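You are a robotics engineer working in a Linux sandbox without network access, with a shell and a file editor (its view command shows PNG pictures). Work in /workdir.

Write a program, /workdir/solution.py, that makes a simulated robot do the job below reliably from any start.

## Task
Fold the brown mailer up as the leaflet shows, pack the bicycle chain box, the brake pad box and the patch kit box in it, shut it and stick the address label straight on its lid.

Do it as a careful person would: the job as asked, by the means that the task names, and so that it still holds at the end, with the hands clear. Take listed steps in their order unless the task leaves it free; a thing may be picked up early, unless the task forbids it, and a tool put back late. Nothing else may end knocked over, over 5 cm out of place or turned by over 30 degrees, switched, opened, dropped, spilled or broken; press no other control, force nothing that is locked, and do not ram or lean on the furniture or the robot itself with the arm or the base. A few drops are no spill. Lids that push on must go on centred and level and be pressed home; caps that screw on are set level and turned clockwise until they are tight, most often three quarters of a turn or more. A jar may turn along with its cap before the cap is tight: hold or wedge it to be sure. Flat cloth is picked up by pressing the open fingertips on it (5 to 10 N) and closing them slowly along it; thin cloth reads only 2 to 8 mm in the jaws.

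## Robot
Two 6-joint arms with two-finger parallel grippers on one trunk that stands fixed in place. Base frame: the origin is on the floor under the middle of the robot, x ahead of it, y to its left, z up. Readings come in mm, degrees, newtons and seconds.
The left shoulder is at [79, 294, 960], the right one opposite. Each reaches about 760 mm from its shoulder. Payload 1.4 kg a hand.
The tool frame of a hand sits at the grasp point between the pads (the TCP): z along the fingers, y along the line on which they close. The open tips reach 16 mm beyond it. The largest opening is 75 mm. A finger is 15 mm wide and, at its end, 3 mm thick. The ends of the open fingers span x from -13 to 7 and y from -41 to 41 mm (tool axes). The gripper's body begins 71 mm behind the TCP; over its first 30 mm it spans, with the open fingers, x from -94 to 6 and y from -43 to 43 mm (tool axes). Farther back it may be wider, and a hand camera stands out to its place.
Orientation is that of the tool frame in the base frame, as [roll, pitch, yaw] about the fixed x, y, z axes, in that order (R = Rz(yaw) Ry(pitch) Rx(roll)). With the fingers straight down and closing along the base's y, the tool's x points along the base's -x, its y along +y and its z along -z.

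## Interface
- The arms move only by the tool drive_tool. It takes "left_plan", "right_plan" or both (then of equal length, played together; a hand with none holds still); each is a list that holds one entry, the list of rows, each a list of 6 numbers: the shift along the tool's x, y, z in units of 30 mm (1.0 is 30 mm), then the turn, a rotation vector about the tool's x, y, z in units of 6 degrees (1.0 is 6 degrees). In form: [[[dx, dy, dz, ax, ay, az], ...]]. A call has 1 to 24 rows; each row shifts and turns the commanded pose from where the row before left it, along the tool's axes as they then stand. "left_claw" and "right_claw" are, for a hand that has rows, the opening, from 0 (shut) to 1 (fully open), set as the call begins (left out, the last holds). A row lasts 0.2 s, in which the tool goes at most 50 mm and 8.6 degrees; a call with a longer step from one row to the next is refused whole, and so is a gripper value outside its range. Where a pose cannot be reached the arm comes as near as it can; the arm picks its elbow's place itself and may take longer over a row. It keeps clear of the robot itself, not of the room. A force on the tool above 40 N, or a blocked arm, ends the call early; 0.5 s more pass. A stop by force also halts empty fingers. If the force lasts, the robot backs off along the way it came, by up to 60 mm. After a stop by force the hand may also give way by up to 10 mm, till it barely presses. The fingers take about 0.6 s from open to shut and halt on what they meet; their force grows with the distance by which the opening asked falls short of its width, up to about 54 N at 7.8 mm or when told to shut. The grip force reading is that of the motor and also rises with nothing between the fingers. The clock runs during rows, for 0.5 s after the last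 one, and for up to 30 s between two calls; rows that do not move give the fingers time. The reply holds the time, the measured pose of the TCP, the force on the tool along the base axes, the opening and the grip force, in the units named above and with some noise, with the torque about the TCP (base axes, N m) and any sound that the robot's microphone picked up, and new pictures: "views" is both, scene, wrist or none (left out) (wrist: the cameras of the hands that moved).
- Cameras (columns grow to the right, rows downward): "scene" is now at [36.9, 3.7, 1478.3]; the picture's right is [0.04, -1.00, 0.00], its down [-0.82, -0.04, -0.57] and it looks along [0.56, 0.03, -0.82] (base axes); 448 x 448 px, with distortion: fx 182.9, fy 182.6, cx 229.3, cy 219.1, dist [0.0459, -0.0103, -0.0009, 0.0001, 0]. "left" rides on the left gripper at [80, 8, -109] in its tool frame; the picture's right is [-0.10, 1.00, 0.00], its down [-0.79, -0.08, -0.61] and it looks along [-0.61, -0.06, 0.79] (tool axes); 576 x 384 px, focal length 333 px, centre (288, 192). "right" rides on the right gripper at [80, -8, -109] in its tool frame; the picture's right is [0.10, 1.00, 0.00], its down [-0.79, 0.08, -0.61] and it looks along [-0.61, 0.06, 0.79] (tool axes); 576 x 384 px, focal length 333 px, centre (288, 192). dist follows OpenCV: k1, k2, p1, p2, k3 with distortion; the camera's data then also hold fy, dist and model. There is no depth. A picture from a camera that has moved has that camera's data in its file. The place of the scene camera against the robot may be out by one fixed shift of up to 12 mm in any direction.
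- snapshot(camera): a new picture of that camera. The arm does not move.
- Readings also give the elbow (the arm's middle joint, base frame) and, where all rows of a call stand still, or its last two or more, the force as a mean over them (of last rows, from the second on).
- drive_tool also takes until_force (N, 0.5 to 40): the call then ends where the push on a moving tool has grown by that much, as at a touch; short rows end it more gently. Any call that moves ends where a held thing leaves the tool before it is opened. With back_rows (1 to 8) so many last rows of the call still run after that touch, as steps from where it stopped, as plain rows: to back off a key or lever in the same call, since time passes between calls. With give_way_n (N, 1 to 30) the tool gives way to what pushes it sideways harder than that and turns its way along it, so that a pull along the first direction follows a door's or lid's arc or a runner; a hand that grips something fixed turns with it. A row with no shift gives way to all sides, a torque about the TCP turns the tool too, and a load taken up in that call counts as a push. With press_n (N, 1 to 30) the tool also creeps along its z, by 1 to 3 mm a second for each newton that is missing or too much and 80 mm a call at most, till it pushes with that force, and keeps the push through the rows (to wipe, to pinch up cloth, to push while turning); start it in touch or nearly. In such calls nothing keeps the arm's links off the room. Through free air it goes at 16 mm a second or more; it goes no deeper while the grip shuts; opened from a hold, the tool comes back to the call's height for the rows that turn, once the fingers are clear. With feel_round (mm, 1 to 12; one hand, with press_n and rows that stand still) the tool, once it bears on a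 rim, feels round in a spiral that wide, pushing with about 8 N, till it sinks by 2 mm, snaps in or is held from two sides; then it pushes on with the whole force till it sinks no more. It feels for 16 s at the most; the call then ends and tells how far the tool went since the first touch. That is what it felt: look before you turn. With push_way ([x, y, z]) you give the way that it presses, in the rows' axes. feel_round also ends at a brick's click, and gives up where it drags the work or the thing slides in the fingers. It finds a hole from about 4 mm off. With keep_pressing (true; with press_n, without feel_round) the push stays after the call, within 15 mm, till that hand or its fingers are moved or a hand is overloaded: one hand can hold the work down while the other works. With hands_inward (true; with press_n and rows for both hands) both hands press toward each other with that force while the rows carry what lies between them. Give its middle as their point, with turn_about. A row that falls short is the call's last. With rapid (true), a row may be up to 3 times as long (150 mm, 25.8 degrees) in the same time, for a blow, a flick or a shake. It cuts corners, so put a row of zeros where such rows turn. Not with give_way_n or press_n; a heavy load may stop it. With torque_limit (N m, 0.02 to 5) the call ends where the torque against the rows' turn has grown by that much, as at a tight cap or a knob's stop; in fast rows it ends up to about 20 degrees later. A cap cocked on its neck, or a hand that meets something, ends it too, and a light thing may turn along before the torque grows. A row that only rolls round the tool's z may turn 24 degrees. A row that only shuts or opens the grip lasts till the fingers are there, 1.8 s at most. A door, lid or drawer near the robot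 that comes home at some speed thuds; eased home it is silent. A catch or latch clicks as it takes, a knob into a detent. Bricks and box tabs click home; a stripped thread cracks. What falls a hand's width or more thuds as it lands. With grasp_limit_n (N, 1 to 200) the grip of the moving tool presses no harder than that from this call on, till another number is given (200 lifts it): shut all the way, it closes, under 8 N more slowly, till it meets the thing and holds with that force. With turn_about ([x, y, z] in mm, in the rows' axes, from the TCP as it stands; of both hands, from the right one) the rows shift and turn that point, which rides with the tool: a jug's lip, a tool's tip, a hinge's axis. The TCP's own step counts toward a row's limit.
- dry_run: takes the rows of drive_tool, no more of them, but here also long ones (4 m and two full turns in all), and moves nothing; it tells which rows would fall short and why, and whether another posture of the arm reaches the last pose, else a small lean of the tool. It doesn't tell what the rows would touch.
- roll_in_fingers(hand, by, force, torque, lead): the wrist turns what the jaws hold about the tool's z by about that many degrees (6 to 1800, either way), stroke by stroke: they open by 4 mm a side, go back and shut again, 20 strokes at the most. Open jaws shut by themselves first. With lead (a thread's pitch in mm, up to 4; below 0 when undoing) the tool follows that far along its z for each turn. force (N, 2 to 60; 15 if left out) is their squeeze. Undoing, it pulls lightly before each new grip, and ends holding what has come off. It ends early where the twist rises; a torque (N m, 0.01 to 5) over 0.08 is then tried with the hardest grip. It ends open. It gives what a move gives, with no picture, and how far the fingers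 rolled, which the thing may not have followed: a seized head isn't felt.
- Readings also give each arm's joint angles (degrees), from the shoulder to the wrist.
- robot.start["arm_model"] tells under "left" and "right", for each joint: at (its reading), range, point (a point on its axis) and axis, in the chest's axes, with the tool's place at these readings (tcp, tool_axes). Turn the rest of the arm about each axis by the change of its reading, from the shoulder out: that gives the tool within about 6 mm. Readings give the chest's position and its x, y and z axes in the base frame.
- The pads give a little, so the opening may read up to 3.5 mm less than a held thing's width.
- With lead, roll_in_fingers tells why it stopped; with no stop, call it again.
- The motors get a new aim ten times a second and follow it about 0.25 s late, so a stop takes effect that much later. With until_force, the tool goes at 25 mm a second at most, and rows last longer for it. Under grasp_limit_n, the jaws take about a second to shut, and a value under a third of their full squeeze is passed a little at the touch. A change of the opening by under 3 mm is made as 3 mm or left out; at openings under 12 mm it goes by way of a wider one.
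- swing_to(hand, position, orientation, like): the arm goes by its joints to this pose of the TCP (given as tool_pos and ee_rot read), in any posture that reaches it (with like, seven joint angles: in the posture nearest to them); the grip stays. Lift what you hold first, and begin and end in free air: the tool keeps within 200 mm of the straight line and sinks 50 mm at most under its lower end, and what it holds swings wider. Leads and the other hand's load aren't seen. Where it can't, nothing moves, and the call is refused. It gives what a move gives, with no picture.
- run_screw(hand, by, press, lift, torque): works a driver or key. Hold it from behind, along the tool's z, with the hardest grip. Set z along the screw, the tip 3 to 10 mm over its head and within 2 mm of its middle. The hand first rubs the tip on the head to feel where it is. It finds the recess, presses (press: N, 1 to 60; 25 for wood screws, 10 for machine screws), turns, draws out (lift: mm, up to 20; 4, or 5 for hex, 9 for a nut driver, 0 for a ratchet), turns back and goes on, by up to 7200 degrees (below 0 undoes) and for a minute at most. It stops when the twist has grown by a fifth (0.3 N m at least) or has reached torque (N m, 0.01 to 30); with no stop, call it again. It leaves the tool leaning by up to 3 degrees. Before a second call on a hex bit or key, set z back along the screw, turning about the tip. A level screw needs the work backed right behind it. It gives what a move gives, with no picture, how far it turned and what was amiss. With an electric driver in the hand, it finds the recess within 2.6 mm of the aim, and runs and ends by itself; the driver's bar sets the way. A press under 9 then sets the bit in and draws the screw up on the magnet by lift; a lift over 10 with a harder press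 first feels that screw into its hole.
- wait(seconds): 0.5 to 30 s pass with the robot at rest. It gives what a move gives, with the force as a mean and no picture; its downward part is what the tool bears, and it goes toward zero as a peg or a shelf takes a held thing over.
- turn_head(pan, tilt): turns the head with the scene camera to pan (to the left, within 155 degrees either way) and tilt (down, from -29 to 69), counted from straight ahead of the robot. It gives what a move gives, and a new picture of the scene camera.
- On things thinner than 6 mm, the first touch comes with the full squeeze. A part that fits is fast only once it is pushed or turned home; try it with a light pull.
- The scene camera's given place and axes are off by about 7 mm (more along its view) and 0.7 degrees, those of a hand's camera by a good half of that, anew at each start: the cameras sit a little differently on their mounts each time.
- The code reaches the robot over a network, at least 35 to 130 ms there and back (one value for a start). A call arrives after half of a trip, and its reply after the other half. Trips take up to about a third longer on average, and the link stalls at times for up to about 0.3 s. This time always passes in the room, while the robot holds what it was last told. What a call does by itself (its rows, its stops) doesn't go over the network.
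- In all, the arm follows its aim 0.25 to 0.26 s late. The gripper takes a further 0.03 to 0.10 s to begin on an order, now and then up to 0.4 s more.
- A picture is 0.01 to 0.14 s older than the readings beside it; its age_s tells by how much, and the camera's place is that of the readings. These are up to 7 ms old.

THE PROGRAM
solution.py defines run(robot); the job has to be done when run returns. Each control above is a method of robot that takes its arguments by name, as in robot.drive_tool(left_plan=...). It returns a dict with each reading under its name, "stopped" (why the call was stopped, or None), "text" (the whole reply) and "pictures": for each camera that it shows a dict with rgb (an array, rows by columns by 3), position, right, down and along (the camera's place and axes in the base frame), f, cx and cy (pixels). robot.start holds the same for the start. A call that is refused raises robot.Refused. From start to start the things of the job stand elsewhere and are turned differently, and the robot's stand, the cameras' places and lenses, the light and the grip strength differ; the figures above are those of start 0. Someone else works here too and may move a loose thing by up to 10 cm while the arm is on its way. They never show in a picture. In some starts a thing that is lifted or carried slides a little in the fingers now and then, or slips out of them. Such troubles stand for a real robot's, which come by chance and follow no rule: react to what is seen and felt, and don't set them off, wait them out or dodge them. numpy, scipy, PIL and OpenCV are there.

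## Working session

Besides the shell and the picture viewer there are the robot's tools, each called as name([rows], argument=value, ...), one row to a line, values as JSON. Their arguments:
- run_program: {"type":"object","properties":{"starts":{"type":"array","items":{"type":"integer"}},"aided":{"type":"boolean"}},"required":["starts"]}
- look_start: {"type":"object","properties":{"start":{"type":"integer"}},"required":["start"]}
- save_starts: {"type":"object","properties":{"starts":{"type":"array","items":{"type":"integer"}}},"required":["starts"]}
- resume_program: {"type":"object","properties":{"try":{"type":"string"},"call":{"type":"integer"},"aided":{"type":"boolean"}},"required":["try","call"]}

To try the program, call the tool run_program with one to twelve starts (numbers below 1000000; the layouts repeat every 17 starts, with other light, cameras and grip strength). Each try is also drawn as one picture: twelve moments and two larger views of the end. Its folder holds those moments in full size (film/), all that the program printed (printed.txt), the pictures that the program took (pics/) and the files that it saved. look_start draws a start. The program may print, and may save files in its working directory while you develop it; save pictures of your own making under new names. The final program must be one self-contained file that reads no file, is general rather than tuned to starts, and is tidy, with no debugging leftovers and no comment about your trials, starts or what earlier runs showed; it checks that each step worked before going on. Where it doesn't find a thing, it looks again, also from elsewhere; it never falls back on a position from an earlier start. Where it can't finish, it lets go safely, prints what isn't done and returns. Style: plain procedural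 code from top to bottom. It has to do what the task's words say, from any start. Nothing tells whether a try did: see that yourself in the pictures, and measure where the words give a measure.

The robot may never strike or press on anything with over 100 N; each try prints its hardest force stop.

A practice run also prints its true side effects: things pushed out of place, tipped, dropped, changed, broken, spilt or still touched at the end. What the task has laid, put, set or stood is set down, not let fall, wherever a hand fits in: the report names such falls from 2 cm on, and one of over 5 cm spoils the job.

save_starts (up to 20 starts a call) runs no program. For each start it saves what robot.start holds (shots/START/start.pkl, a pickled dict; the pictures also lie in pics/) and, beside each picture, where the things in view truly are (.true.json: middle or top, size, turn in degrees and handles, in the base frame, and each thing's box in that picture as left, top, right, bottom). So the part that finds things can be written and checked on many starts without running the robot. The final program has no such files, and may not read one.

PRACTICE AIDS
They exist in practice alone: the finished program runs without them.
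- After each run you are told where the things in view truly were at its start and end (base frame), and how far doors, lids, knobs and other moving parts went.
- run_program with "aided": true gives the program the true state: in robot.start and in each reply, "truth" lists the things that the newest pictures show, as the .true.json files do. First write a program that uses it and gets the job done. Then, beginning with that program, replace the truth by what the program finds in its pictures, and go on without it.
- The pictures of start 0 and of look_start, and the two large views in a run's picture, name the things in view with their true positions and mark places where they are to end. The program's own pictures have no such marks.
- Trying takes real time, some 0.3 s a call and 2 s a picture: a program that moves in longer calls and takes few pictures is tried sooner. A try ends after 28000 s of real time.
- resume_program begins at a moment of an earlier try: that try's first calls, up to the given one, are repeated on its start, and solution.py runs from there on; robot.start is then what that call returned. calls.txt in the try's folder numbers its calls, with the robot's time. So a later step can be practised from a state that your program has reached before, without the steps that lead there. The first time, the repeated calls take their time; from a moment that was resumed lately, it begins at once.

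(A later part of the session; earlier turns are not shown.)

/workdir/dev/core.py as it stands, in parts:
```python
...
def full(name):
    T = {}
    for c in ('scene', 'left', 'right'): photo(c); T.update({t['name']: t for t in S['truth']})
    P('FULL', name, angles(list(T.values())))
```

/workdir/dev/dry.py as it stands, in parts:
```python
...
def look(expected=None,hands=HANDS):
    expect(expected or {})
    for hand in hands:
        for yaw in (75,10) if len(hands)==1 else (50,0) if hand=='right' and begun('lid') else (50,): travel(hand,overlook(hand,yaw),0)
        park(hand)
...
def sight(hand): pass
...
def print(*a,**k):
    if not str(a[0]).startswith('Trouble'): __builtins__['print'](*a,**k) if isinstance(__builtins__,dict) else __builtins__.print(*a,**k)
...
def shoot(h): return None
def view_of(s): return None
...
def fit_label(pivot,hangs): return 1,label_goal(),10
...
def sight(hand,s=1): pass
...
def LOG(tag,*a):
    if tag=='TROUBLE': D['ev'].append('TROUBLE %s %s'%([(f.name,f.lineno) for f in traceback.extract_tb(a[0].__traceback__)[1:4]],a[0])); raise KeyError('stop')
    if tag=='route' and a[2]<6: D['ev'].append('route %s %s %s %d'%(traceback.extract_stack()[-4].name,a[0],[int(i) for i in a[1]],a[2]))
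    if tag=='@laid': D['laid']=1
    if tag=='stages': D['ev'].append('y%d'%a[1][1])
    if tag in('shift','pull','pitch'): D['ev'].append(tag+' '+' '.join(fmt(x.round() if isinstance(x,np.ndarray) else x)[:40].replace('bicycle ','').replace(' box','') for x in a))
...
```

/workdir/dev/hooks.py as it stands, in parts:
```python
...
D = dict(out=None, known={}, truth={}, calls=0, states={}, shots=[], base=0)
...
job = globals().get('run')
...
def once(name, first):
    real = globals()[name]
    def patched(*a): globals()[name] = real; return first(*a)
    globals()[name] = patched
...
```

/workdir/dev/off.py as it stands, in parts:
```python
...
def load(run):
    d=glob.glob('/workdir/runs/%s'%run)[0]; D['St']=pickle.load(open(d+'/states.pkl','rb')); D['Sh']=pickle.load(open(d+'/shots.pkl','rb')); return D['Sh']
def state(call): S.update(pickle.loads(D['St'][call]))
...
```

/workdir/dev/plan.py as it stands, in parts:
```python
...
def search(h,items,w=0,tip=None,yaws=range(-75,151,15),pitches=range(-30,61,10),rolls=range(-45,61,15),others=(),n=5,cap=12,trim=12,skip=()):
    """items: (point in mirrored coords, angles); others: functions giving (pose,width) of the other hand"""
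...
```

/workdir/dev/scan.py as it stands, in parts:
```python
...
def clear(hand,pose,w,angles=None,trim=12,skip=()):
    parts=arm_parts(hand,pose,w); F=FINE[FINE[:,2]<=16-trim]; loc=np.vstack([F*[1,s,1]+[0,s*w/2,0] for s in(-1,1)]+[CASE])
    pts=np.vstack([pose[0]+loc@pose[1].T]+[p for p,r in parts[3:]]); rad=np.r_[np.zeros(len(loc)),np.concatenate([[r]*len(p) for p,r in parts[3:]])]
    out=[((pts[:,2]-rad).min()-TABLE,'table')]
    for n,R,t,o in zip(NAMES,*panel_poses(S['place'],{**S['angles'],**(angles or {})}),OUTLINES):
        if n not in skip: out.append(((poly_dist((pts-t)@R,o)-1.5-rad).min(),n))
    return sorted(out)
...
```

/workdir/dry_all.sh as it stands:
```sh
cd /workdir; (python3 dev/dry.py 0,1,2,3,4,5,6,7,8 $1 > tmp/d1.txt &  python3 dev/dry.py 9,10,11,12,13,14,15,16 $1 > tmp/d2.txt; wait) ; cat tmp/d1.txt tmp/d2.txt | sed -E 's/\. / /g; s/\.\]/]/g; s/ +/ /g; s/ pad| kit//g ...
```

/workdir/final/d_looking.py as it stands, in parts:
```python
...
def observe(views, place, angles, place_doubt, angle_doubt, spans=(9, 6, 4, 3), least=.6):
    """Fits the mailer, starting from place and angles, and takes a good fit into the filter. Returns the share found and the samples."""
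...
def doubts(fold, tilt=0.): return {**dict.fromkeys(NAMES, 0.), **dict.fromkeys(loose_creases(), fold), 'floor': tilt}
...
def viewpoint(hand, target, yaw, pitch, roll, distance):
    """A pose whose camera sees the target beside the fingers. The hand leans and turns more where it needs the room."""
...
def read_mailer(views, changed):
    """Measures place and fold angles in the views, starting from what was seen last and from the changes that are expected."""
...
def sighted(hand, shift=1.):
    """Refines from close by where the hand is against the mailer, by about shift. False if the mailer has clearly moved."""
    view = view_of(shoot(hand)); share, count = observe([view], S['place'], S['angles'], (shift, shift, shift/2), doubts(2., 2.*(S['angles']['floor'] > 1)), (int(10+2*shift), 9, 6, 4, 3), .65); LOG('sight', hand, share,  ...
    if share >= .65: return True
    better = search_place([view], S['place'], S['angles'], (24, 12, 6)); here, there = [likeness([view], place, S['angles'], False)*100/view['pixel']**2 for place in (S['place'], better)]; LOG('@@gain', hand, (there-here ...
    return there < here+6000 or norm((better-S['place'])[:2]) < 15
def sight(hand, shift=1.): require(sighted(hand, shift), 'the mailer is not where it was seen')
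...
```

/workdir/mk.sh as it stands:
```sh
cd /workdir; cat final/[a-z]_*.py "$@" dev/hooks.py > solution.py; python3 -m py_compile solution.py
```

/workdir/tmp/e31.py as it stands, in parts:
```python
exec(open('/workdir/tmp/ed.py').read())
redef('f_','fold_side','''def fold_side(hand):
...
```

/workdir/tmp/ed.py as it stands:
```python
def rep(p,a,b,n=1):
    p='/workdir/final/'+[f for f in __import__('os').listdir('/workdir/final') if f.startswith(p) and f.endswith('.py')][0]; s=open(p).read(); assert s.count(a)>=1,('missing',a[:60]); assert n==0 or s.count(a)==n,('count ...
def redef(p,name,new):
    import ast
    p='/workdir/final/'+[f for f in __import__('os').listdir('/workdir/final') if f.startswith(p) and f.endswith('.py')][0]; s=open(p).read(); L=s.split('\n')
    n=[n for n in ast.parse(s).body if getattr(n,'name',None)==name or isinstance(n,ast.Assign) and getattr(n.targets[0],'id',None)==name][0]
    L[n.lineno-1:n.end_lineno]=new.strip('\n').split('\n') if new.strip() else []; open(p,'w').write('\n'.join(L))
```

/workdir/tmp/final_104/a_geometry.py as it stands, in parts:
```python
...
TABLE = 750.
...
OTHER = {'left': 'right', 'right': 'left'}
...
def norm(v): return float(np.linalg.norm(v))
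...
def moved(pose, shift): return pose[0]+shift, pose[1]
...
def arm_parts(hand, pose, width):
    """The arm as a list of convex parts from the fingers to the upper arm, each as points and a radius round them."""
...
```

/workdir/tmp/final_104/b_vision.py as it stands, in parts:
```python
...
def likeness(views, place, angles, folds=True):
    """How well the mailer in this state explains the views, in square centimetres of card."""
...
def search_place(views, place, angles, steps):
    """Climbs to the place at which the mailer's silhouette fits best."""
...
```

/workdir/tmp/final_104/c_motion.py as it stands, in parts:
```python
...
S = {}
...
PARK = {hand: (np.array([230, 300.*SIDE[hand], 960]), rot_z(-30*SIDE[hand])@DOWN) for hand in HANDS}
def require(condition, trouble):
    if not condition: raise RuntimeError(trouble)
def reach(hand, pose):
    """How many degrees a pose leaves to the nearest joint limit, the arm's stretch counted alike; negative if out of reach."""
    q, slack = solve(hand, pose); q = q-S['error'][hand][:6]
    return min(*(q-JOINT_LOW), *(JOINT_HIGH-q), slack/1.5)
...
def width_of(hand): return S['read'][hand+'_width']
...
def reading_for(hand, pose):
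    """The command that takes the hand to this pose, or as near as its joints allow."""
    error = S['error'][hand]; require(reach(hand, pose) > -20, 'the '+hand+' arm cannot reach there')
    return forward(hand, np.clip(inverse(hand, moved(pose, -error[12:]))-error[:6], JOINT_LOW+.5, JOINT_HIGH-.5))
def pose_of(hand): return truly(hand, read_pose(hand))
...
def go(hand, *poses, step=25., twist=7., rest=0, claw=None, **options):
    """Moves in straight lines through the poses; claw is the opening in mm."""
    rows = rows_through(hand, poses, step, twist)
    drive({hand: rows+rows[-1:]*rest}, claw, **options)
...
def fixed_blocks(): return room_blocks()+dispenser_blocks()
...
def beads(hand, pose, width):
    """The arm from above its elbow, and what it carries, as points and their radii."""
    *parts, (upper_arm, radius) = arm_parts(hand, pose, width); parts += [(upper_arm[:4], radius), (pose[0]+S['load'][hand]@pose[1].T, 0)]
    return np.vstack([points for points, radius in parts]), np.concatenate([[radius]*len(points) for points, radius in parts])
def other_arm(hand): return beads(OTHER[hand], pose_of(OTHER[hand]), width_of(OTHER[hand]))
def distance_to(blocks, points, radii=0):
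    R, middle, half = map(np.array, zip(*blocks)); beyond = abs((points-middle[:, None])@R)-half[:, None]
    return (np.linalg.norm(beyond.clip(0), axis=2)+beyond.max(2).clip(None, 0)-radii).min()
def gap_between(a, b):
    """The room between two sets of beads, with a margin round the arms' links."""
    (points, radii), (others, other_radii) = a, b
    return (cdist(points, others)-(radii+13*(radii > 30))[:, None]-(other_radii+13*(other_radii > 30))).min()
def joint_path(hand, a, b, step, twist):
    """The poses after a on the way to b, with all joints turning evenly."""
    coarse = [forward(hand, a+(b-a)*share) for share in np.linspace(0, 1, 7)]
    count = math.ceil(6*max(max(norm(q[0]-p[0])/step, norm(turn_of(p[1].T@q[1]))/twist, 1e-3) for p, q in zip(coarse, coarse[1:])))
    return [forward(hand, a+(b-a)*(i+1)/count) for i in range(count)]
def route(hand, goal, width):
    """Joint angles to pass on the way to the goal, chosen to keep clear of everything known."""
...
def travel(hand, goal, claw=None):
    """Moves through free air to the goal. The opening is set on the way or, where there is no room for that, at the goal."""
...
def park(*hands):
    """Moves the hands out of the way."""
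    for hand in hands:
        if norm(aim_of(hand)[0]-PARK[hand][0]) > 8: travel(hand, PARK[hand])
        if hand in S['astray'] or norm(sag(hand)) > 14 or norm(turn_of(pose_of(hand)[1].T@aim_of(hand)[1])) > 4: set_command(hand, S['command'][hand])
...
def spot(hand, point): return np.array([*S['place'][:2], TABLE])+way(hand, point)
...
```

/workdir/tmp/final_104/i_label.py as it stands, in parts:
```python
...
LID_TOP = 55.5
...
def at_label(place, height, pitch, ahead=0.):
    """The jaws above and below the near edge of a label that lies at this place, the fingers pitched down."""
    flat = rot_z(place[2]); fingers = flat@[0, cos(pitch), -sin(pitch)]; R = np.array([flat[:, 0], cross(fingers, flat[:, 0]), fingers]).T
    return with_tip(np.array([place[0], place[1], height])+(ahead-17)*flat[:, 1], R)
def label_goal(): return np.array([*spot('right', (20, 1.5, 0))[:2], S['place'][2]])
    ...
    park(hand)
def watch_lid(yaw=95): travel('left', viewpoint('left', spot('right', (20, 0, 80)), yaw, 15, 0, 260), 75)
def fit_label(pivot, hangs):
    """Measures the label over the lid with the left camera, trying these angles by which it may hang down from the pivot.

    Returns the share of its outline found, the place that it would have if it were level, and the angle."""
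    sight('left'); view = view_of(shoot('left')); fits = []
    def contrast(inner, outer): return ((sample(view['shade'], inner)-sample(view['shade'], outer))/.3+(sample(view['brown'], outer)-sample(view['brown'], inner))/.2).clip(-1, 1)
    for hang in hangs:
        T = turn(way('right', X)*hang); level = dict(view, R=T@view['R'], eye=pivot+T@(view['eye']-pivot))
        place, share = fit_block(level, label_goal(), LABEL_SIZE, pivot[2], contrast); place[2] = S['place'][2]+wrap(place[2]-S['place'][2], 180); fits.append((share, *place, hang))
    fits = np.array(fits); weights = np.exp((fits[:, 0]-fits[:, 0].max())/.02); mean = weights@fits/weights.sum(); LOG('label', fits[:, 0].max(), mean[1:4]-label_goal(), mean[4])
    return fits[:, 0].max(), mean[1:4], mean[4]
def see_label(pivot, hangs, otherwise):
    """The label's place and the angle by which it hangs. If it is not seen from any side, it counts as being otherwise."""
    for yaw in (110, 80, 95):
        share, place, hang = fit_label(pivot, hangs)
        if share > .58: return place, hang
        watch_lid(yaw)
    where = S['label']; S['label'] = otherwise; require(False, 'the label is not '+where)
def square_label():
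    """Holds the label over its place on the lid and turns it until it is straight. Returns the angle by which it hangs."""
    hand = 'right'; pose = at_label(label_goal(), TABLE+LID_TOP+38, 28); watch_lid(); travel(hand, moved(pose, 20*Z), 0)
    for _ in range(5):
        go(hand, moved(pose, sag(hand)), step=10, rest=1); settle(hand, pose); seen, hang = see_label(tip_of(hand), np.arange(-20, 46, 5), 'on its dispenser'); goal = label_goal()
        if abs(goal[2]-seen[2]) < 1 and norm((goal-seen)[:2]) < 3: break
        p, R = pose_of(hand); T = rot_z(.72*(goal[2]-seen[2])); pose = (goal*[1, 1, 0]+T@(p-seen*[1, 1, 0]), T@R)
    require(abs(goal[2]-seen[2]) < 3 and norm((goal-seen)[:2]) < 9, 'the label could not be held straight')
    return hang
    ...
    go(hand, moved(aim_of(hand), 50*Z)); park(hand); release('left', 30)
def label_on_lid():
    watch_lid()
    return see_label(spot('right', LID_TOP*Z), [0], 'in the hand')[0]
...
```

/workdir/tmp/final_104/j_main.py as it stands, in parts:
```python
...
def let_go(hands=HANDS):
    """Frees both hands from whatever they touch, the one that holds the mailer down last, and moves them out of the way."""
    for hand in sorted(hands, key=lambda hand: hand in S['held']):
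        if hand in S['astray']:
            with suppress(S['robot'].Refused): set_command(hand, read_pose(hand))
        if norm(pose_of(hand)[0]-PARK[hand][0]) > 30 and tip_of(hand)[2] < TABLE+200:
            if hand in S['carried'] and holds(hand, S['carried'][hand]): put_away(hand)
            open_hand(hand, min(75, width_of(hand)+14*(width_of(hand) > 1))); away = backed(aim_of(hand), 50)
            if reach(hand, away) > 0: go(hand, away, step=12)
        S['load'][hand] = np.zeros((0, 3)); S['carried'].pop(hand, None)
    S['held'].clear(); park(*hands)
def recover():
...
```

```bash
cd /workdir; sed -n '/STEP laying/,$p' runs/104_start519/out.txt | grep gain; python3 - <<'E'
exec(open('/workdir/tmp/ed.py').read())
rep('i_',"def watch_lid(yaw=95): travel('left', viewpoint('left', spot('right', (20, 0, 80)), yaw, 15, 0, 260), 75)","def watch_lid(yaw=108): travel('left', viewpoint('left', spot('right', (20, 0, 80)), yaw, 15, 0, 265), 75)")
rep('i_',"for yaw in (110, 80, 95):","for yaw in (122, 95, 108):")
rep('i_',"watch_lid(); travel(hand, moved(pose, 20*Z), 0)","travel(hand, moved(pose, 20*Z), 0); go(hand, moved(pose, 8*Z), step=10); watch_lid()")
rep('d_',"return there < here+6000 or","return there < here+(1500 if S['shut'] else 6000) or")
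E
cat dev/fake.py | head -60; cat dev/dry.py
```

```text
1032 @@gain l [ 40. -2. 179.] [-0. 1. 0.] w75 1.7 84.0 
"""kinematic stand-in: python3 dev/fake.py dev/eN.py"""
import sys, traceback
exec(open('/workdir/dev/plan.py').read()); _reach=reach; exec(open('/workdir/dev/steps.py').read())
class Refused(Exception): pass
class Fake:
    Refused=Refused
    def __init__(s): s.log=[0]; s.start={}; s.seen={}
    def init(s):
        s.p={h:S['cmd'][h] for h in HANDS}; s.w={h:S['read'][h+'_width'] for h in HANDS}
    def warn(s,kind,v,txt):
        st_=[f.name for f in traceback.extract_stack()[2:] if f.name not in('main','go','drive','drive_tool','warn','check','swing_to','<listcomp>','<lambda>')]
        k=(kind,'>'.join(st_))
        if k not in s.seen or v<s.seen[k][0]: s.seen[k]=(v,txt)
    def check(s,h):
        m=margin(h,*s.p[h])
        if m<2: s.warn('reach '+h,m,'%s q=%s'%(M(s.p[h][0]),ik(h,*s.p[h])))
        g=gap2(s.p['left'],s.w['left'],s.p['right'],s.w['right'])
        if g[0]<8: s.warn('gap',g[0],g[1])
        pts,rad,lab=hand_pts(h,*s.p[h],s.w[h]); z=pts[:,2]-rad-TABLE; z[np.isin(lab,['f-','f+'])]=99
        if z.min()<3: s.warn('table '+h,z.min(),lab[z.argmin()])
    def reply(s):
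        r=dict(time=0,stopped=None,text='',pictures={h:None for h in('left','right','scene')},truth=[])
        for h in HANDS:
            q=ik(h,*s.p[h]); q=np.zeros(6) if q is None else q
            r.update({h+'_tool_pos':s.p[h][0].tolist(),h+'_ee_rot':eul(s.p[h][1]),h+'_width':s.w[h],h+'_wrist_force':[0,0,0],h+'_gripper_force':0,h+'_joint angles':np.insert(q,2,0).tolist()})
        s.log.append(0); return r
    def drive_tool(s,**k):
        n=max(len(k[h+'_plan'][0]) for h in HANDS if h+'_plan' in k)
        for i in range(n):
            for h in HANDS:
                if h+'_plan' in k:
                    if h+'_claw' in k: s.w[h]=k[h+'_claw']*75
                    r=np.array(k[h+'_plan'][0][i]); p,R=s.p[h]
                    if np.linalg.norm(r[:3])*30>50 or np.linalg.norm(r[3:])*6>8.6: s.warn('row',0,str(r))
                    s.p[h]=(p+R@r[:3]*30,R@ex(np.radians(r[3:]*6)))
                    if i%2==0 or i==n-1: s.check(h)
        return s.reply()
    def swing_to(s,hand,position,orientation,**k):
        s.warn('swing',0,str(M(np.array(position)))); s.p[hand]=(np.array(position),mat(orientation)); s.check(hand); return s.reply()
    def wait(s,**k): return s.reply()
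    def snapshot(s,**k): return {'truth':[],'pictures':{k['camera']:None}}
def again(robot,run,call):
    S.update(pickle.loads(pickle.load(open('/workdir/runs/%s/states.pkl'%run,'rb'))[call])); S['robot']=robot; S['out']=open('/dev/null','w'); robot.init()
def look(h): pass
def true(k): return 90
exec(open(sys.argv[1]).read())
F=Fake()
try: main(F)
except Exception: print(traceback.format_exc()[-600:])
for k,v in F.seen.items(): print(*k,round(v[0],1),v[1])
print('calls',len(F.log))
"""kinematic dry run over the layouts: python3 dev/dry.py 0,1,2 [first step] [last step]"""
exec(open('/workdir/dev/off.py').read()); import json
class Refused(Exception): pass
FOOT=[]
class Fake:
    Refused=Refused
    def __init__(s,st): s.start=st; s.seen={}; s.p={h:(np.array(st[h+'_tool_pos']),Rotation.from_euler('xyz',st[h+'_ee_rot'],degrees=True).as_matrix()) for h in HANDS}; s.w={h:75 for h in HANDS}; s.t=0; s.n=0
    def warn(s,kind,v,txt=''):
        names=[f.name for f in traceback.extract_stack()[3:] if f.name not in('go','drive','drive_tool','warn','check','<listcomp>','<lambda>','track','work','arrive','ease','settle','grip','relax')]
        k=(kind,'>'.join(names[-2:]))
        if k not in s.seen or v<s.seen[k][0]: s.seen[k]=(v,txt)
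    def check(s,h):
        q=inverse(h,s.p[h]); m=np.minimum(q-JOINT_LOW,JOINT_HIGH-q)
        if m.min()<2: s.warn('limit '+h[0],m.min(),'j%d'%(m.argmin()+1))
        if q[2]<19: s.warn('straight '+h[0],q[2]-14)
        B={k:beads(k,s.p[k],s.w[k]) for k in HANDS}; g=gap_between(B['left'],B['right'])
        if g<3: s.warn('gap',g)
        pts,rad=B[h]; fb=fixed_blocks(); nf=2*len(FINGER); fn=[f.name for f in traceback.extract_stack()]
        for nm,bl,i0,lim in (('table',fb[:1],nf,3),('room',fb[1:8],0,5),('feeder',fb[8:],nf if 'take_label' in fn else 0,12),('box',box_blocks(),nf if 'shift_box' in fn or 'pick' in fn else 0,3)):
            i1=len(pts)-len(S['load'][h]) if nm=='table' else len(pts)
            if bl and (d:=distance_to(bl,pts[i0:i1],rad[i0:i1]))<lim: s.warn(nm+' '+h[0],d)
        if 'travel' in fn and S['place'] is not None and (d:=distance_to(mailer_blocks(),pts,rad))<4: s.warn('mailer '+h[0],d)
        if 'label' in S['things'] and S['place'] is not None and not {'slide','shift_box','clear_away'}&set(fn) and (d:=distance_to(fb[8:],carried(panel_poses(S['place'],S['angles']),EDGE_PANEL,EDGE_POINT)))<8: s.warn('card-feeder',d)
        if not {'shift_box','pack','take_label'}&set(fn): FOOT.append((pts-rad[:,None]*Z)[pts[:,2]-rad<TABLE+28])
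    def reply(s):
        r=dict(time=s.t,stopped=None,text='click' if 'lock_side' in [f.name for f in traceback.extract_stack()] else '')
        for h in HANDS:
            w=s.w[h]; fn=[f.name for f in traceback.extract_stack()]
            if w==0 and 'hold_wall' in fn: w=8
            if w==0 and ('pick' in fn and h==s.last or h in S['carried']): w=BOXES[S['carried'].get(h,D.get('name'))][1][1]-1
            r.update({h+'_gripper_force':0,h+'_tool_pos':s.p[h][0].tolist(),h+'_ee_rot':Rotation.from_matrix(s.p[h][1]).as_euler('xyz',degrees=True).tolist(),h+'_width':w,h+'_wrist_force':[0,0,0],h+'_joint angles':np.insert(inverse(h,s.p[h]),2,0).tolist()})
        s.n+=1; return r
    def drive_tool(s,**k):
        n=max(len(k[h+'_plan'][0]) for h in HANDS if h+'_plan' in k); s.t+=.2*n+.6
        for i in range(n):
            for h in HANDS:
                if h+'_plan' in k:
                    if h+'_claw' in k: s.w[h]=k[h+'_claw']*75
                    r=np.array(k[h+'_plan'][0][i]); p,R=s.p[h]; s.last=h
                    if norm(r[:3])*30>50 or norm(r[3:])*6>8.6: s.warn('row',0,str(r))
                    s.p[h]=(p+R@r[:3]*30,R@turn(r[3:]*6))
                    if (i%2==0 or i==n-1) and norm(r)>1e-6: s.check(h)
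        return s.reply()
    def wait(s,seconds): s.t+=seconds; return s.reply()
def truths(s):
    T={}
    for f in glob.glob(f'/workdir/shots/{s}/pics/*.true.json'):
        J=json.load(open(f)); J=J if isinstance(J,list) else J.get('things',J); T.update({t['name']:np.array([*t['centre'][:2],t['yaw']]) for t in J if 'centre' in t and 'yaw' in t})
    if s==2: T['brake pad box']=np.array([560,260,30.])
    return T
EDGES=[350,250,350,350,300,300,350,250,300,300,300,300,300,300,250,300,300]; RIGHTS=[-445,-515,-488,-350,-462,-395,-425,-510,-404,-366,-480,-405,-402,-364,-484,-548,-412]
def look(expected=None,hands=HANDS):
    expect(expected or {})
    for hand in hands:
        for yaw in (75,10) if len(hands)==1 else (50,0) if hand=='right' and begun('lid') else (50,): travel(hand,overlook(hand,yaw),0)
        park(hand)
def look_pose(hand,a): return viewpoint(hand, spot(hand, (0, 15, 40)), 50, 12, 0, 340)
def sight(hand): pass
real_pushing=pushing
def pushing(hand,pose,force,tip=TIP,torque=0*Z):
    r=reach(hand,real_pushing(hand,pose,force,tip,torque))
    if r<0: S['robot'].warn('pushlimit '+hand[0],r)
    return pose
def print(*a,**k):
    if not str(a[0]).startswith('Trouble'): __builtins__['print'](*a,**k) if isinstance(__builtins__,dict) else __builtins__.print(*a,**k)
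def look_at(hand,name): D['name']=name; return S['things'][name]
def shoot(h): return None
def view_of(s): return None
def spot_thing(n,v,p=None): return p,1
def fit_label(pivot,hangs): return 1,label_goal(),10
def watch(hand,l,t): expect({'lid':l,'tuck':t})
def overhang(hand,name): travel(hand, viewpoint(hand, spot('right', STOWAGE[name][0]), 10, 0, 0, 300), 0); return 0*X
def fit_block(v,g,*a): return g,1
def box_contrast(*a): pass
def sight(hand,s=1): pass
def sighted(hand,s=1): return True
real_rock=rock_loose
def rock_loose(hand): real_rock(hand); return True
def LOG(tag,*a):
    if tag=='TROUBLE': D['ev'].append('TROUBLE %s %s'%([(f.name,f.lineno) for f in traceback.extract_tb(a[0].__traceback__)[1:4]],a[0])); raise KeyError('stop')
    if tag=='route' and a[2]<6: D['ev'].append('route %s %s %s %d'%(traceback.extract_stack()[-4].name,a[0],[int(i) for i in a[1]],a[2]))
    if tag=='@laid': D['laid']=1
    if tag=='stages': D['ev'].append('y%d'%a[1][1])
    if tag in('shift','pull','pitch'): D['ev'].append(tag+' '+' '.join(fmt(x.round() if isinstance(x,np.ndarray) else x)[:40].replace('bicycle ','').replace(' box','') for x in a))
def dry(s,first=None,last=None,stages=None):
    st=pickle.load(open(f'/workdir/shots/{s}/start.pkl','rb')); F=Fake(st); begin(F); T=truths(s); S['place']=T['brown mailer']; S['place'][2]=wrap(S['place'][2]+90)-90; D['ev']=[]; D['laid']=0; D['tries']=4
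    S['table']=np.array([EDGES[s],RIGHTS[s],RIGHTS[s]+950.])
    for n in BOXES: keep_thing(n,T[n])
    keep_thing('label',T['address label']); choose_stages(); S['stages'].update(stages or {})
    try:
        park(*HANDS)
        if first: first(); F.seen={}
        work(last)
    except KeyError as e: pass
    except Exception as e: D['ev'].append('CRASH %s %r'%([(f.name,f.lineno) for f in traceback.extract_tb(sys.exc_info()[2])[-4:]],e))
    return F
def report(s,F):
    print('==',s,'calls',F.n,'t',round(F.t),{k:v.round().astype(int).tolist() for k,v in S['stages'].items()} if D.get('showstages') else '',' | '.join(D['ev'])); print('   ','; '.join('%s %s %d%s'%(*k,v[0],' '+v[1] if v[1] else '') for k,v in F.seen.items()),flush=True)
if __name__=='__main__' and len(sys.argv)>1:
    for s in map(int,sys.argv[1].split(',')): report(s,dry(s,last=sys.argv[2] if len(sys.argv)>2 else None))
```

```bash
cd /workdir; python3 - <<'E'
exec(open('/workdir/tmp/ed.py').read())
redef('d_','sighted','''def refine(view, shift=1.):
    """Refines from close by where a hand is against the mailer, by about shift. Returns whether the mailer fits the view well."""
    share, count = observe([view], S['place'], S['angles'], (shift, shift, shift/2), doubts(2., 2.*(S['angles']['floor'] > 1)), (int(10+2*shift), 9, 6, 4, 3), .65); LOG('sight', view['camera'], share, count)
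    return share >= .65
def sighted(hand, shift=1.):
    """Looks with a hand that is about to touch the mailer. False if the mailer has clearly moved."""
    view = view_of(shoot(hand))
    if refine(view, shift): return True
    better = search_place([view], S['place'], S['angles'], (24, 12, 6)); here, there = [likeness([view], place, S['angles'], False)*100/view['pixel']**2 for place in (S['place'], better)]; LOG('@@gain', hand, (there-here)/2000, norm((better-S['place'])[:2]))
    return there < here+6000 or norm((better-S['place'])[:2]) < 15''')
redef('i_','watch_lid','''def watch_lid(yaw):
    """Brings the left camera over the lid and makes sure of where the mailer is."""
    pose = viewpoint('left', spot('right', (20, 0, 80)), yaw, 15, 0, 265); travel('left', pose, 75)
    if refine(view_of(shoot('left'))): return
    place = S['place']; look(hands=('left',)); require(norm((S['place']-place)[:2]) < 10, 'the mailer has moved'); travel('left', pose, 75)''')
rep('i_',"sight('left'); view = view_of(shoot('left')); fits = []","view = view_of(shoot('left')); fits = []")
rep('i_','''    for yaw in (122, 95, 108):
        share, place, hang = fit_label(pivot, hangs)
        if share > .58: return place, hang
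        watch_lid(yaw)
''','''    for yaw in (108, 122, 95):
        watch_lid(yaw); share, place, hang = fit_label(pivot, hangs)
        if share > .58: return place, hang
''')
rep('i_',"travel(hand, moved(pose, 20*Z), 0); go(hand, moved(pose, 8*Z), step=10); watch_lid()","travel(hand, moved(pose, 20*Z), 0)")
redef('i_','label_on_lid',"def label_on_lid(): return see_label(spot('right', LID_TOP*Z), [0], 'in the hand')[0]")
E
sed -i "s/^def sighted(hand,s=1): return True/def sighted(hand,s=1): return True\ndef refine(v,s=1): return True/; s/if g<3: s.warn('gap',g)/if g<3 or g<12 and 'travel' in [f.name for f in traceback.extract_stack()]: s.warn('gap',g)/" dev/dry.py; sh dry_all.sh; cp -r final tmp/final_105a
```

```text
== 0 calls 560 t 1069 y76 | shift brake [481 412 -81] 0 [480 420 0] | route hold_top left [0, 4, 1] 4 | pitch 28 28.9
 card-feeder travel 0; gap square_label>travel 5
== 1 calls 583 t 1100 y76 | shift chain [367 281 -141] 0 [540 340 -30] | shift brake [512 241 -166] 20 [620 260 -30] | shift patch [328 -309 -10] 10 [340 -300 -30] | route hold_top left [0, 4, 1] 4 | pitch 46 8.4
 feeder r shift_box>pick 2; feeder r shift_box>set_down 0; gap square_label>travel 5
== 2 calls 577 t 1096 y76 | shift chain [426 272 -77] 0 [540 360 -30] | pull brake [560 260 -150] | shift brake [470 267 -150] 0 [480 300 0] | route hold_top left [0, 4, 1] 4 | pitch 28 22.6
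 gap square_label>travel 5
== 3 calls 560 t 1066 y76 | shift patch [432 -236 -165] 0 [440 -280 0] | route hold_top left [0, 4, 1] 4 | pitch 28 28.9
 gap square_label>travel 5
== 4 calls 560 t 1068 y76 | shift chain [457 357 -156] 0 [450 420 0] | route hold_top left [0, 4, 1] 4 | pitch 28 28.9
 gap square_label>travel 5
== 5 calls 565 t 1085 y86 | shift brake [359 370 -67] 0 [350 440 0] | pull chain [641 286 -68] | route hold_top left [0, 4, 1] 4 | pitch 28 28.9 | route square_label right [0, 10, 1] 3
 gap square_label>travel 10
== 6 calls 608 t 1217 y76 | shift patch [444 -169 -140] 0 [440 -280 0] | pull brake [626 315 -103] | route hold_top left [0, 4, 1] 4 | pitch 28 28.9
 gap square_label>travel 5
== 7 calls 582 t 1126 y86 | shift chain [360 280 -56] 0 [540 320 30] | shift brake [469 208 -97] 20 [620 260 0] | route hold_top left [0, 4, 1] 4 | pitch 40 8.6 | route square_label right [0, 10, 1] 3
 gap square_label>travel 10
== 8 calls 561 t 1080 y96 | shift chain [405 350 -73] 0 [410 440 0] | route hold_top left [0, 4, 1] 4 | pitch 28 24.8 | route square_label right [0, 10, 4, 1] -2 | route watch_lid left [0, 4, 1] 0
 gap park>travel 10; gap square_label>travel -6; gap lay_label>square_label 0; gap watch_lid>travel 8
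== 9 calls 582 t 1121 y96 | shift brake [377 361 -174] 0 [370 440 0] | shift patch [438 -170 -178] 20 [430 -260 0] | route hold_top left [0, 4, 1] 4 | pitch 28 12.6 | route square_label right [0, 10, 4, 1] -2 | route watch_lid left [0, 4, 1] 0
 feeder r shift_box>pick 9; gap park>travel 10; gap square_label>travel -6; gap lay_label>square_label 0; gap watch_lid>travel 8
== 10 calls 572 t 1088 y76 | shift brake [435 343 -25] 0 [530 340 0] | shift chain [598 227 -74] 30 [610 260 0] | route hold_top left [0, 4, 1] 4 | pitch 28 19.4
 gap square_label>travel 5
== 11 calls 571 t 1082 y76 | shift brake [434 372 -51] 0 [430 420 0] | shift patch [333 -180 -81] 0 [350 -280 0] | route hold_top left [0, 4, 1] 4 | pitch 28 15.3
 pushlimit r rock_loose>pushing -4; limit r rock_loose>rock_loose 0 j6; gap square_label>travel 5
== 12 calls 565 t 1080 y76 | shift patch [405 -228 -153] 0 [410 -280 0] | pull brake [646 288 -110] | route pick left [0, 6, 3, 1] 4 | route hold_top left [0, 4, 1] 4 | pitch 28 20.4
 gap square_label>travel 5
== 13 calls 573 t 1096 y86 | shift chain [384 372 -35] 0 [390 440 0] | shift patch [389 -115 -169] 10 [390 -260 0] | route hold_top left [0, 4, 1] 4 | pitch 28 11.9 | route square_label right [0, 10, 1] 3
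 limit r rock_loose>rock_loose 0 j6; pushlimit r rock_loose>pushing -5; gap square_label>travel 10
== 14 calls 571 t 1087 y76 | shift chain [347 275 -16] 0 [560 300 90] | shift brake [479 351 -106] 0 [520 400 0] | route hold_top left [0, 4, 1] 4 | pitch 28 23.9
 gap square_label>travel 5
== 15 calls 574 t 1086 y36 | shift chain [395 282 -135] 20 [570 340 0] | shift brake [511 257 -126] 0 [550 240 90] | route hold_top left [0, 4, 1] 4 | pitch 28 13.5
 limit r bend_tuck 0 j4; limit r rock_loose>rock_loose 0 j6; pushlimit r rock_loose>pushing -5; gap watch_lid>travel 10
== 16 calls 572 t 1091 y96 | shift chain [420 349 -180] 0 [410 440 0] | shift patch [367 -165 -62] 0 [370 -260 0] | route hold_top left [0, 4, 1] 4 | pitch 28 15.3 | route square_label right [0, 10, 4, 1] -2 | route watch_lid left [0, 4, 1] 0
 gap park>travel 10; gap square_label>travel -6; gap lay_label>square_label 2; gap watch_lid>travel 8
```

```bash
cd /workdir; cat > tmp/s33.py <<'E'
exec(open('/workdir/dev/off.py').read())
import re,os
def pair(a,b):
    return min((round(gap_between((p,np.full(len(p),r)),(q,np.full(len(q),s)))),i,j) for i,(p,r) in enumerate(a) for j,(q,s) in enumerate(b))
for run in ('104_start523','104_start511','104_start525','104_start519'):
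    load(run); c=int(re.search(r'^(\d+) STEP laying',open('/workdir/runs/%s/out.txt'%run).read(),re.M)[1]); state(c)
    for dy in (0,15):
      S['place']=S['place']+[0,dy,0]
      pose=moved(at_label(label_goal(),TABLE+LID_TOP+38,28),20*Z); R=arm_parts('right',pose,0)
      v=viewpoint('left',spot('right',(20,0,80)),108,15,0,265); out=[pair(arm_parts('left',PARK['left'],0),R),pair(arm_parts('left',v,75),R)]
      for sh in ((0,70,50),(0,110,40),(20,130,30)):
        w=moved(v,np.array(sh)); L=arm_parts('left',w,75); S['read']=dict(S['read']); keep=S['read']
        rd=reading_for('left',w); S['read']['left_tool_pos']=rd[0]; S['read']['left_ee_rot']=Rotation.from_matrix(rd[1]).as_euler('xyz',degrees=True); S['read']['left_width']=75
        nodes=route('right',pose,0); g=min(pair(L,arm_parts('right',p,0)) for a,b in zip(nodes,nodes[1:]) for p in joint_path('right',a,b,22,9))
        out.append((sh,len(nodes),g,round(reach('left',w)),round(distance_to(fixed_blocks(),*beads('left',w,75)))))
      print(run,S['place'].round(),out)
E
python3 tmp/s33.py
```

```text
104_start523 [388.  87. -97.] [(9, 2, 5), (25, 0, 2), ((0, 70, 50), 3, (27, 0, 5), 7, 121), ((0, 110, 40), 3, (30, 0, 5), 8, 123), ((20, 130, 30), 3, (52, 0, 5), 8, 120)]
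104_start523 [388. 102. -97.] [(2, 2, 5), (25, 0, 2), ((0, 70, 50), 3, (28, 0, 5), 6, 122), ((0, 110, 40), 3, (31, 0, 5), 7, 123), ((20, 130, 30), 3, (23, 0, 5), 7, 120)]
104_start511 [ 402.   61. -100.] [(14, 2, 5), (22, 0, 2), ((0, 70, 50), 3, (19, 0, 5), 3, 117), ((0, 110, 40), 3, (21, 0, 5), 5, 120), ((20, 130, 30), 2, (17, 0, 5), 4, 117)]
104_start511 [ 402.   76. -100.] [(6, 2, 5), (22, 0, 2), ((0, 70, 50), 3, (20, 0, 5), 3, 118), ((0, 110, 40), 3, (22, 0, 5), 4, 120), ((20, 130, 30), 2, (17, 0, 5), 4, 118)]
104_start525 [408.  23. -91.] [(68, 2, 5), (30, 0, 2), ((0, 70, 50), 3, (51, 0, 5), 2, 112), ((0, 110, 40), 2, (22, 0, 5), 5, 116), ((20, 130, 30), 2, (43, 0, 5), 5, 114)]
104_start525 [408.  38. -91.] [(53, 2, 5), (30, 0, 2), ((0, 70, 50), 3, (51, 0, 5), 3, 114), ((0, 110, 40), 2, (22, 0, 5), 5, 117), ((20, 130, 30), 2, (43, 0, 5), 5, 115)]
104_start519 [407.  83. -89.] [(21, 2, 5), (33, 0, 2), ((0, 70, 50), 3, (34, 0, 5), -1, 117), ((0, 110, 40), 2, (27, 0, 5), 0, 119), ((20, 130, 30), 2, (49, 0, 5), 0, 116)]
104_start519 [407.  98. -89.] [(9, 2, 5), (33, 0, 2), ((0, 70, 50), 3, (35, 0, 5), -1, 118), ((0, 110, 40), 2, (26, 0, 5), 0, 119), ((20, 130, 30), 2, (49, 0, 5), 0, 117)]
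```

```bash
cd /workdir; cat > tmp/s33.py <<'E'
exec(open('/workdir/dev/off.py').read())
import re,os
def pair(a,b):
    return min((round(gap_between((p,np.full(len(p),r)),(q,np.full(len(q),s)))),i,j) for i,(p,r) in enumerate(a) for j,(q,s) in enumerate(b))
def setp(h,w,wd):
    rd=reading_for(h,w); S['read'][h+'_tool_pos']=rd[0]; S['read'][h+'_ee_rot']=Rotation.from_matrix(rd[1]).as_euler('xyz',degrees=True); S['read'][h+'_width']=wd; S['command'][h]=rd
def least(h,goal,wd):
    nodes=route(h,goal,wd); O=arm_parts(OTHER[h],pose_of(OTHER[h]),width_of(OTHER[h]))
    return len(nodes),min(pair(O,arm_parts(h,p,wd)) for a,b in zip(nodes,nodes[1:]) for p in joint_path(h,a,b,22,9))
for run,dy in (('104_start523',0),('104_start523',15),('104_start511',0),('104_start525',0),('104_start519',15)):
    load(run); c=int(re.search(r'^(\d+) STEP laying',open('/workdir/runs/%s/out.txt'%run).read(),re.M)[1]); out=[]
    for sh in ((0,70,0),(0,70,60),(40,90,40)):
        state(c); S['place']=S['place']+[0,dy,0]; pose=at_label(label_goal(),TABLE+LID_TOP+38,28)
        w=moved(PARK['left'],np.array(sh)); setp('left',w,0); a=least('right',moved(pose,20*Z),0); setp('right',pose,0); vs=[]
        for yaw in (108,122,95):
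            v=viewpoint('left',spot('right',(20,0,80)),yaw,15,0,265); vs.append(least('left',v,75)); setp('left',v,75)
        out.append((sh,round(reach('left',w)),round(distance_to(fixed_blocks(),*beads('left',w,75))),a,vs))
    print(run,S['place'].round()); [print('   ',o) for o in out]
E
python3 tmp/s33.py
```

```text
104_start523 [388.  87. -97.]
    ((0, 70, 0), 18, 72, (3, (60, 2, 5)), [(2, (28, 2, 0)), (2, (40, 2, 0)), (2, (27, 2, 0))])
    ((0, 70, 60), 5, 82, (3, (86, 2, 5)), [(2, (31, 2, 0)), (2, (40, 2, 0)), (2, (27, 2, 0))])
    ((40, 90, 40), 11, 120, (3, (110, 2, 5)), [(2, (31, 2, 0)), (2, (40, 2, 0)), (2, (27, 2, 0))])
104_start523 [388. 102. -97.]
    ((0, 70, 0), 18, 72, (3, (47, 2, 5)), [(2, (23, 5, 0)), (2, (40, 2, 0)), (2, (27, 2, 0))])
    ((0, 70, 60), 5, 82, (3, (81, 2, 5)), [(2, (30, 2, 0)), (2, (40, 2, 0)), (2, (27, 2, 0))])
    ((40, 90, 40), 11, 120, (3, (97, 2, 5)), [(2, (31, 2, 0)), (2, (40, 2, 0)), (2, (27, 2, 0))])
104_start511 [ 402.   61. -100.]
    ((0, 70, 0), 16, 72, (2, (68, 2, 5)), [(2, (26, 2, 0)), (2, (37, 2, 0)), (2, (27, 2, 0))])
    ((0, 70, 60), 2, 82, (2, (101, 2, 5)), [(2, (28, 2, 0)), (2, (37, 2, 0)), (2, (27, 2, 0))])
    ((40, 90, 40), 8, 91, (2, (117, 2, 5)), [(2, (28, 2, 0)), (2, (37, 2, 0)), (2, (27, 2, 0))])
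104_start525 [408.  23. -91.]
    ((0, 70, 0), 16, 66, (2, (135, 2, 5)), [(2, (38, 2, 0)), (2, (40, 2, 0)), (2, (27, 2, 0))])
    ((0, 70, 60), 3, 67, (2, (152, 2, 5)), [(2, (38, 2, 0)), (2, (40, 2, 0)), (2, (27, 2, 0))])
    ((40, 90, 40), 9, 47, (2, (173, 2, 5)), [(2, (38, 2, 0)), (2, (40, 2, 0)), (2, (27, 2, 0))])
104_start519 [407.  98. -89.]
    ((0, 70, 0), 13, 72, (2, (68, 2, 5)), [(2, (34, 5, 0)), (2, (44, 2, 0)), (2, (26, 2, 0))])
    ((0, 70, 60), -1, 82, (2, (95, 2, 5)), [(2, (40, 2, 0)), (2, (44, 2, 0)), (2, (26, 2, 0))])
    ((40, 90, 40), 5, 120, (2, (114, 2, 5)), [(2, (40, 2, 0)), (2, (44, 2, 0)), (2, (26, 2, 0))])
```

```bash
cd /workdir; python3 - <<'E'
exec(open('/workdir/tmp/ed.py').read())
redef('i_','watch_lid','''def watch_lid(yaw):
    """Brings the left camera over the lid and makes sure that the mailer has stayed in its place."""
    travel('left', viewpoint('left', spot('right', (20, 0, 80)), yaw, 15, 0, 265), 75); view = view_of(shoot('left')); place = S['place']
    if not refine(view): read_mailer([view], {})
    require(norm((S['place']-place)[:2]) < 10, 'the mailer is not where it was seen')''')
rep('i_',"travel(hand, moved(pose, 20*Z), 0)","travel('left', moved(PARK['left'], 20*X+70*Y)); travel(hand, moved(pose, 20*Z), 0)")
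rep('j_',"S['held'].clear(); park(*hands)","S['held'].clear(); park(*sorted(hands, key=lambda hand: gap_between(beads(hand, PARK[hand], 75), other_arm(hand)) < 25))")
E
sh dry_all.sh | grep -v "^==" | sort | uniq -c
```

```text
      1  card-feeder travel 0
      1  feeder r shift_box>pick 2; feeder r shift_box>set_down 0
      1  feeder r shift_box>pick 9; gap park>travel 10
      2  gap park>travel 10
      1  limit r bend_tuck 0 j4; limit r rock_loose>rock_loose 0 j6; pushlimit r rock_loose>pushing -5
      1  limit r rock_loose>rock_loose 0 j6; pushlimit r rock_loose>pushing -5
      1  pushlimit r rock_loose>pushing -4; limit r rock_loose>rock_loose 0 j6
```

```bash
cd /workdir; cat > dev/f4.py <<'E'
def main(robot):
    D['strict']=0; import os; n=int(os.getcwd().split('start')[-1])
    if n==615: once('lock_in',lambda hand: LOG('SABOTAGE'))
    if n==622:
        real=lay_label
        def shifted(): LOG('SABOTAGE'); S['place']=S['place']+[15,-45,6]; real()
        once('lay_label',shifted)
    job(robot)
E
sh mk.sh dev/f4.py; rm -rf tmp/final_105; cp -r final tmp/final_105
python3 -c "print([(n,n%17) for n in range(612,629)])"
```

```text
[(612, 0), (613, 1), (614, 2), (615, 3), (616, 4), (617, 5), (618, 6), (619, 7), (620, 8), (621, 9), (622, 10), (623, 11), (624, 12), (625, 13), (626, 14), (627, 15), (628, 16)]
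```

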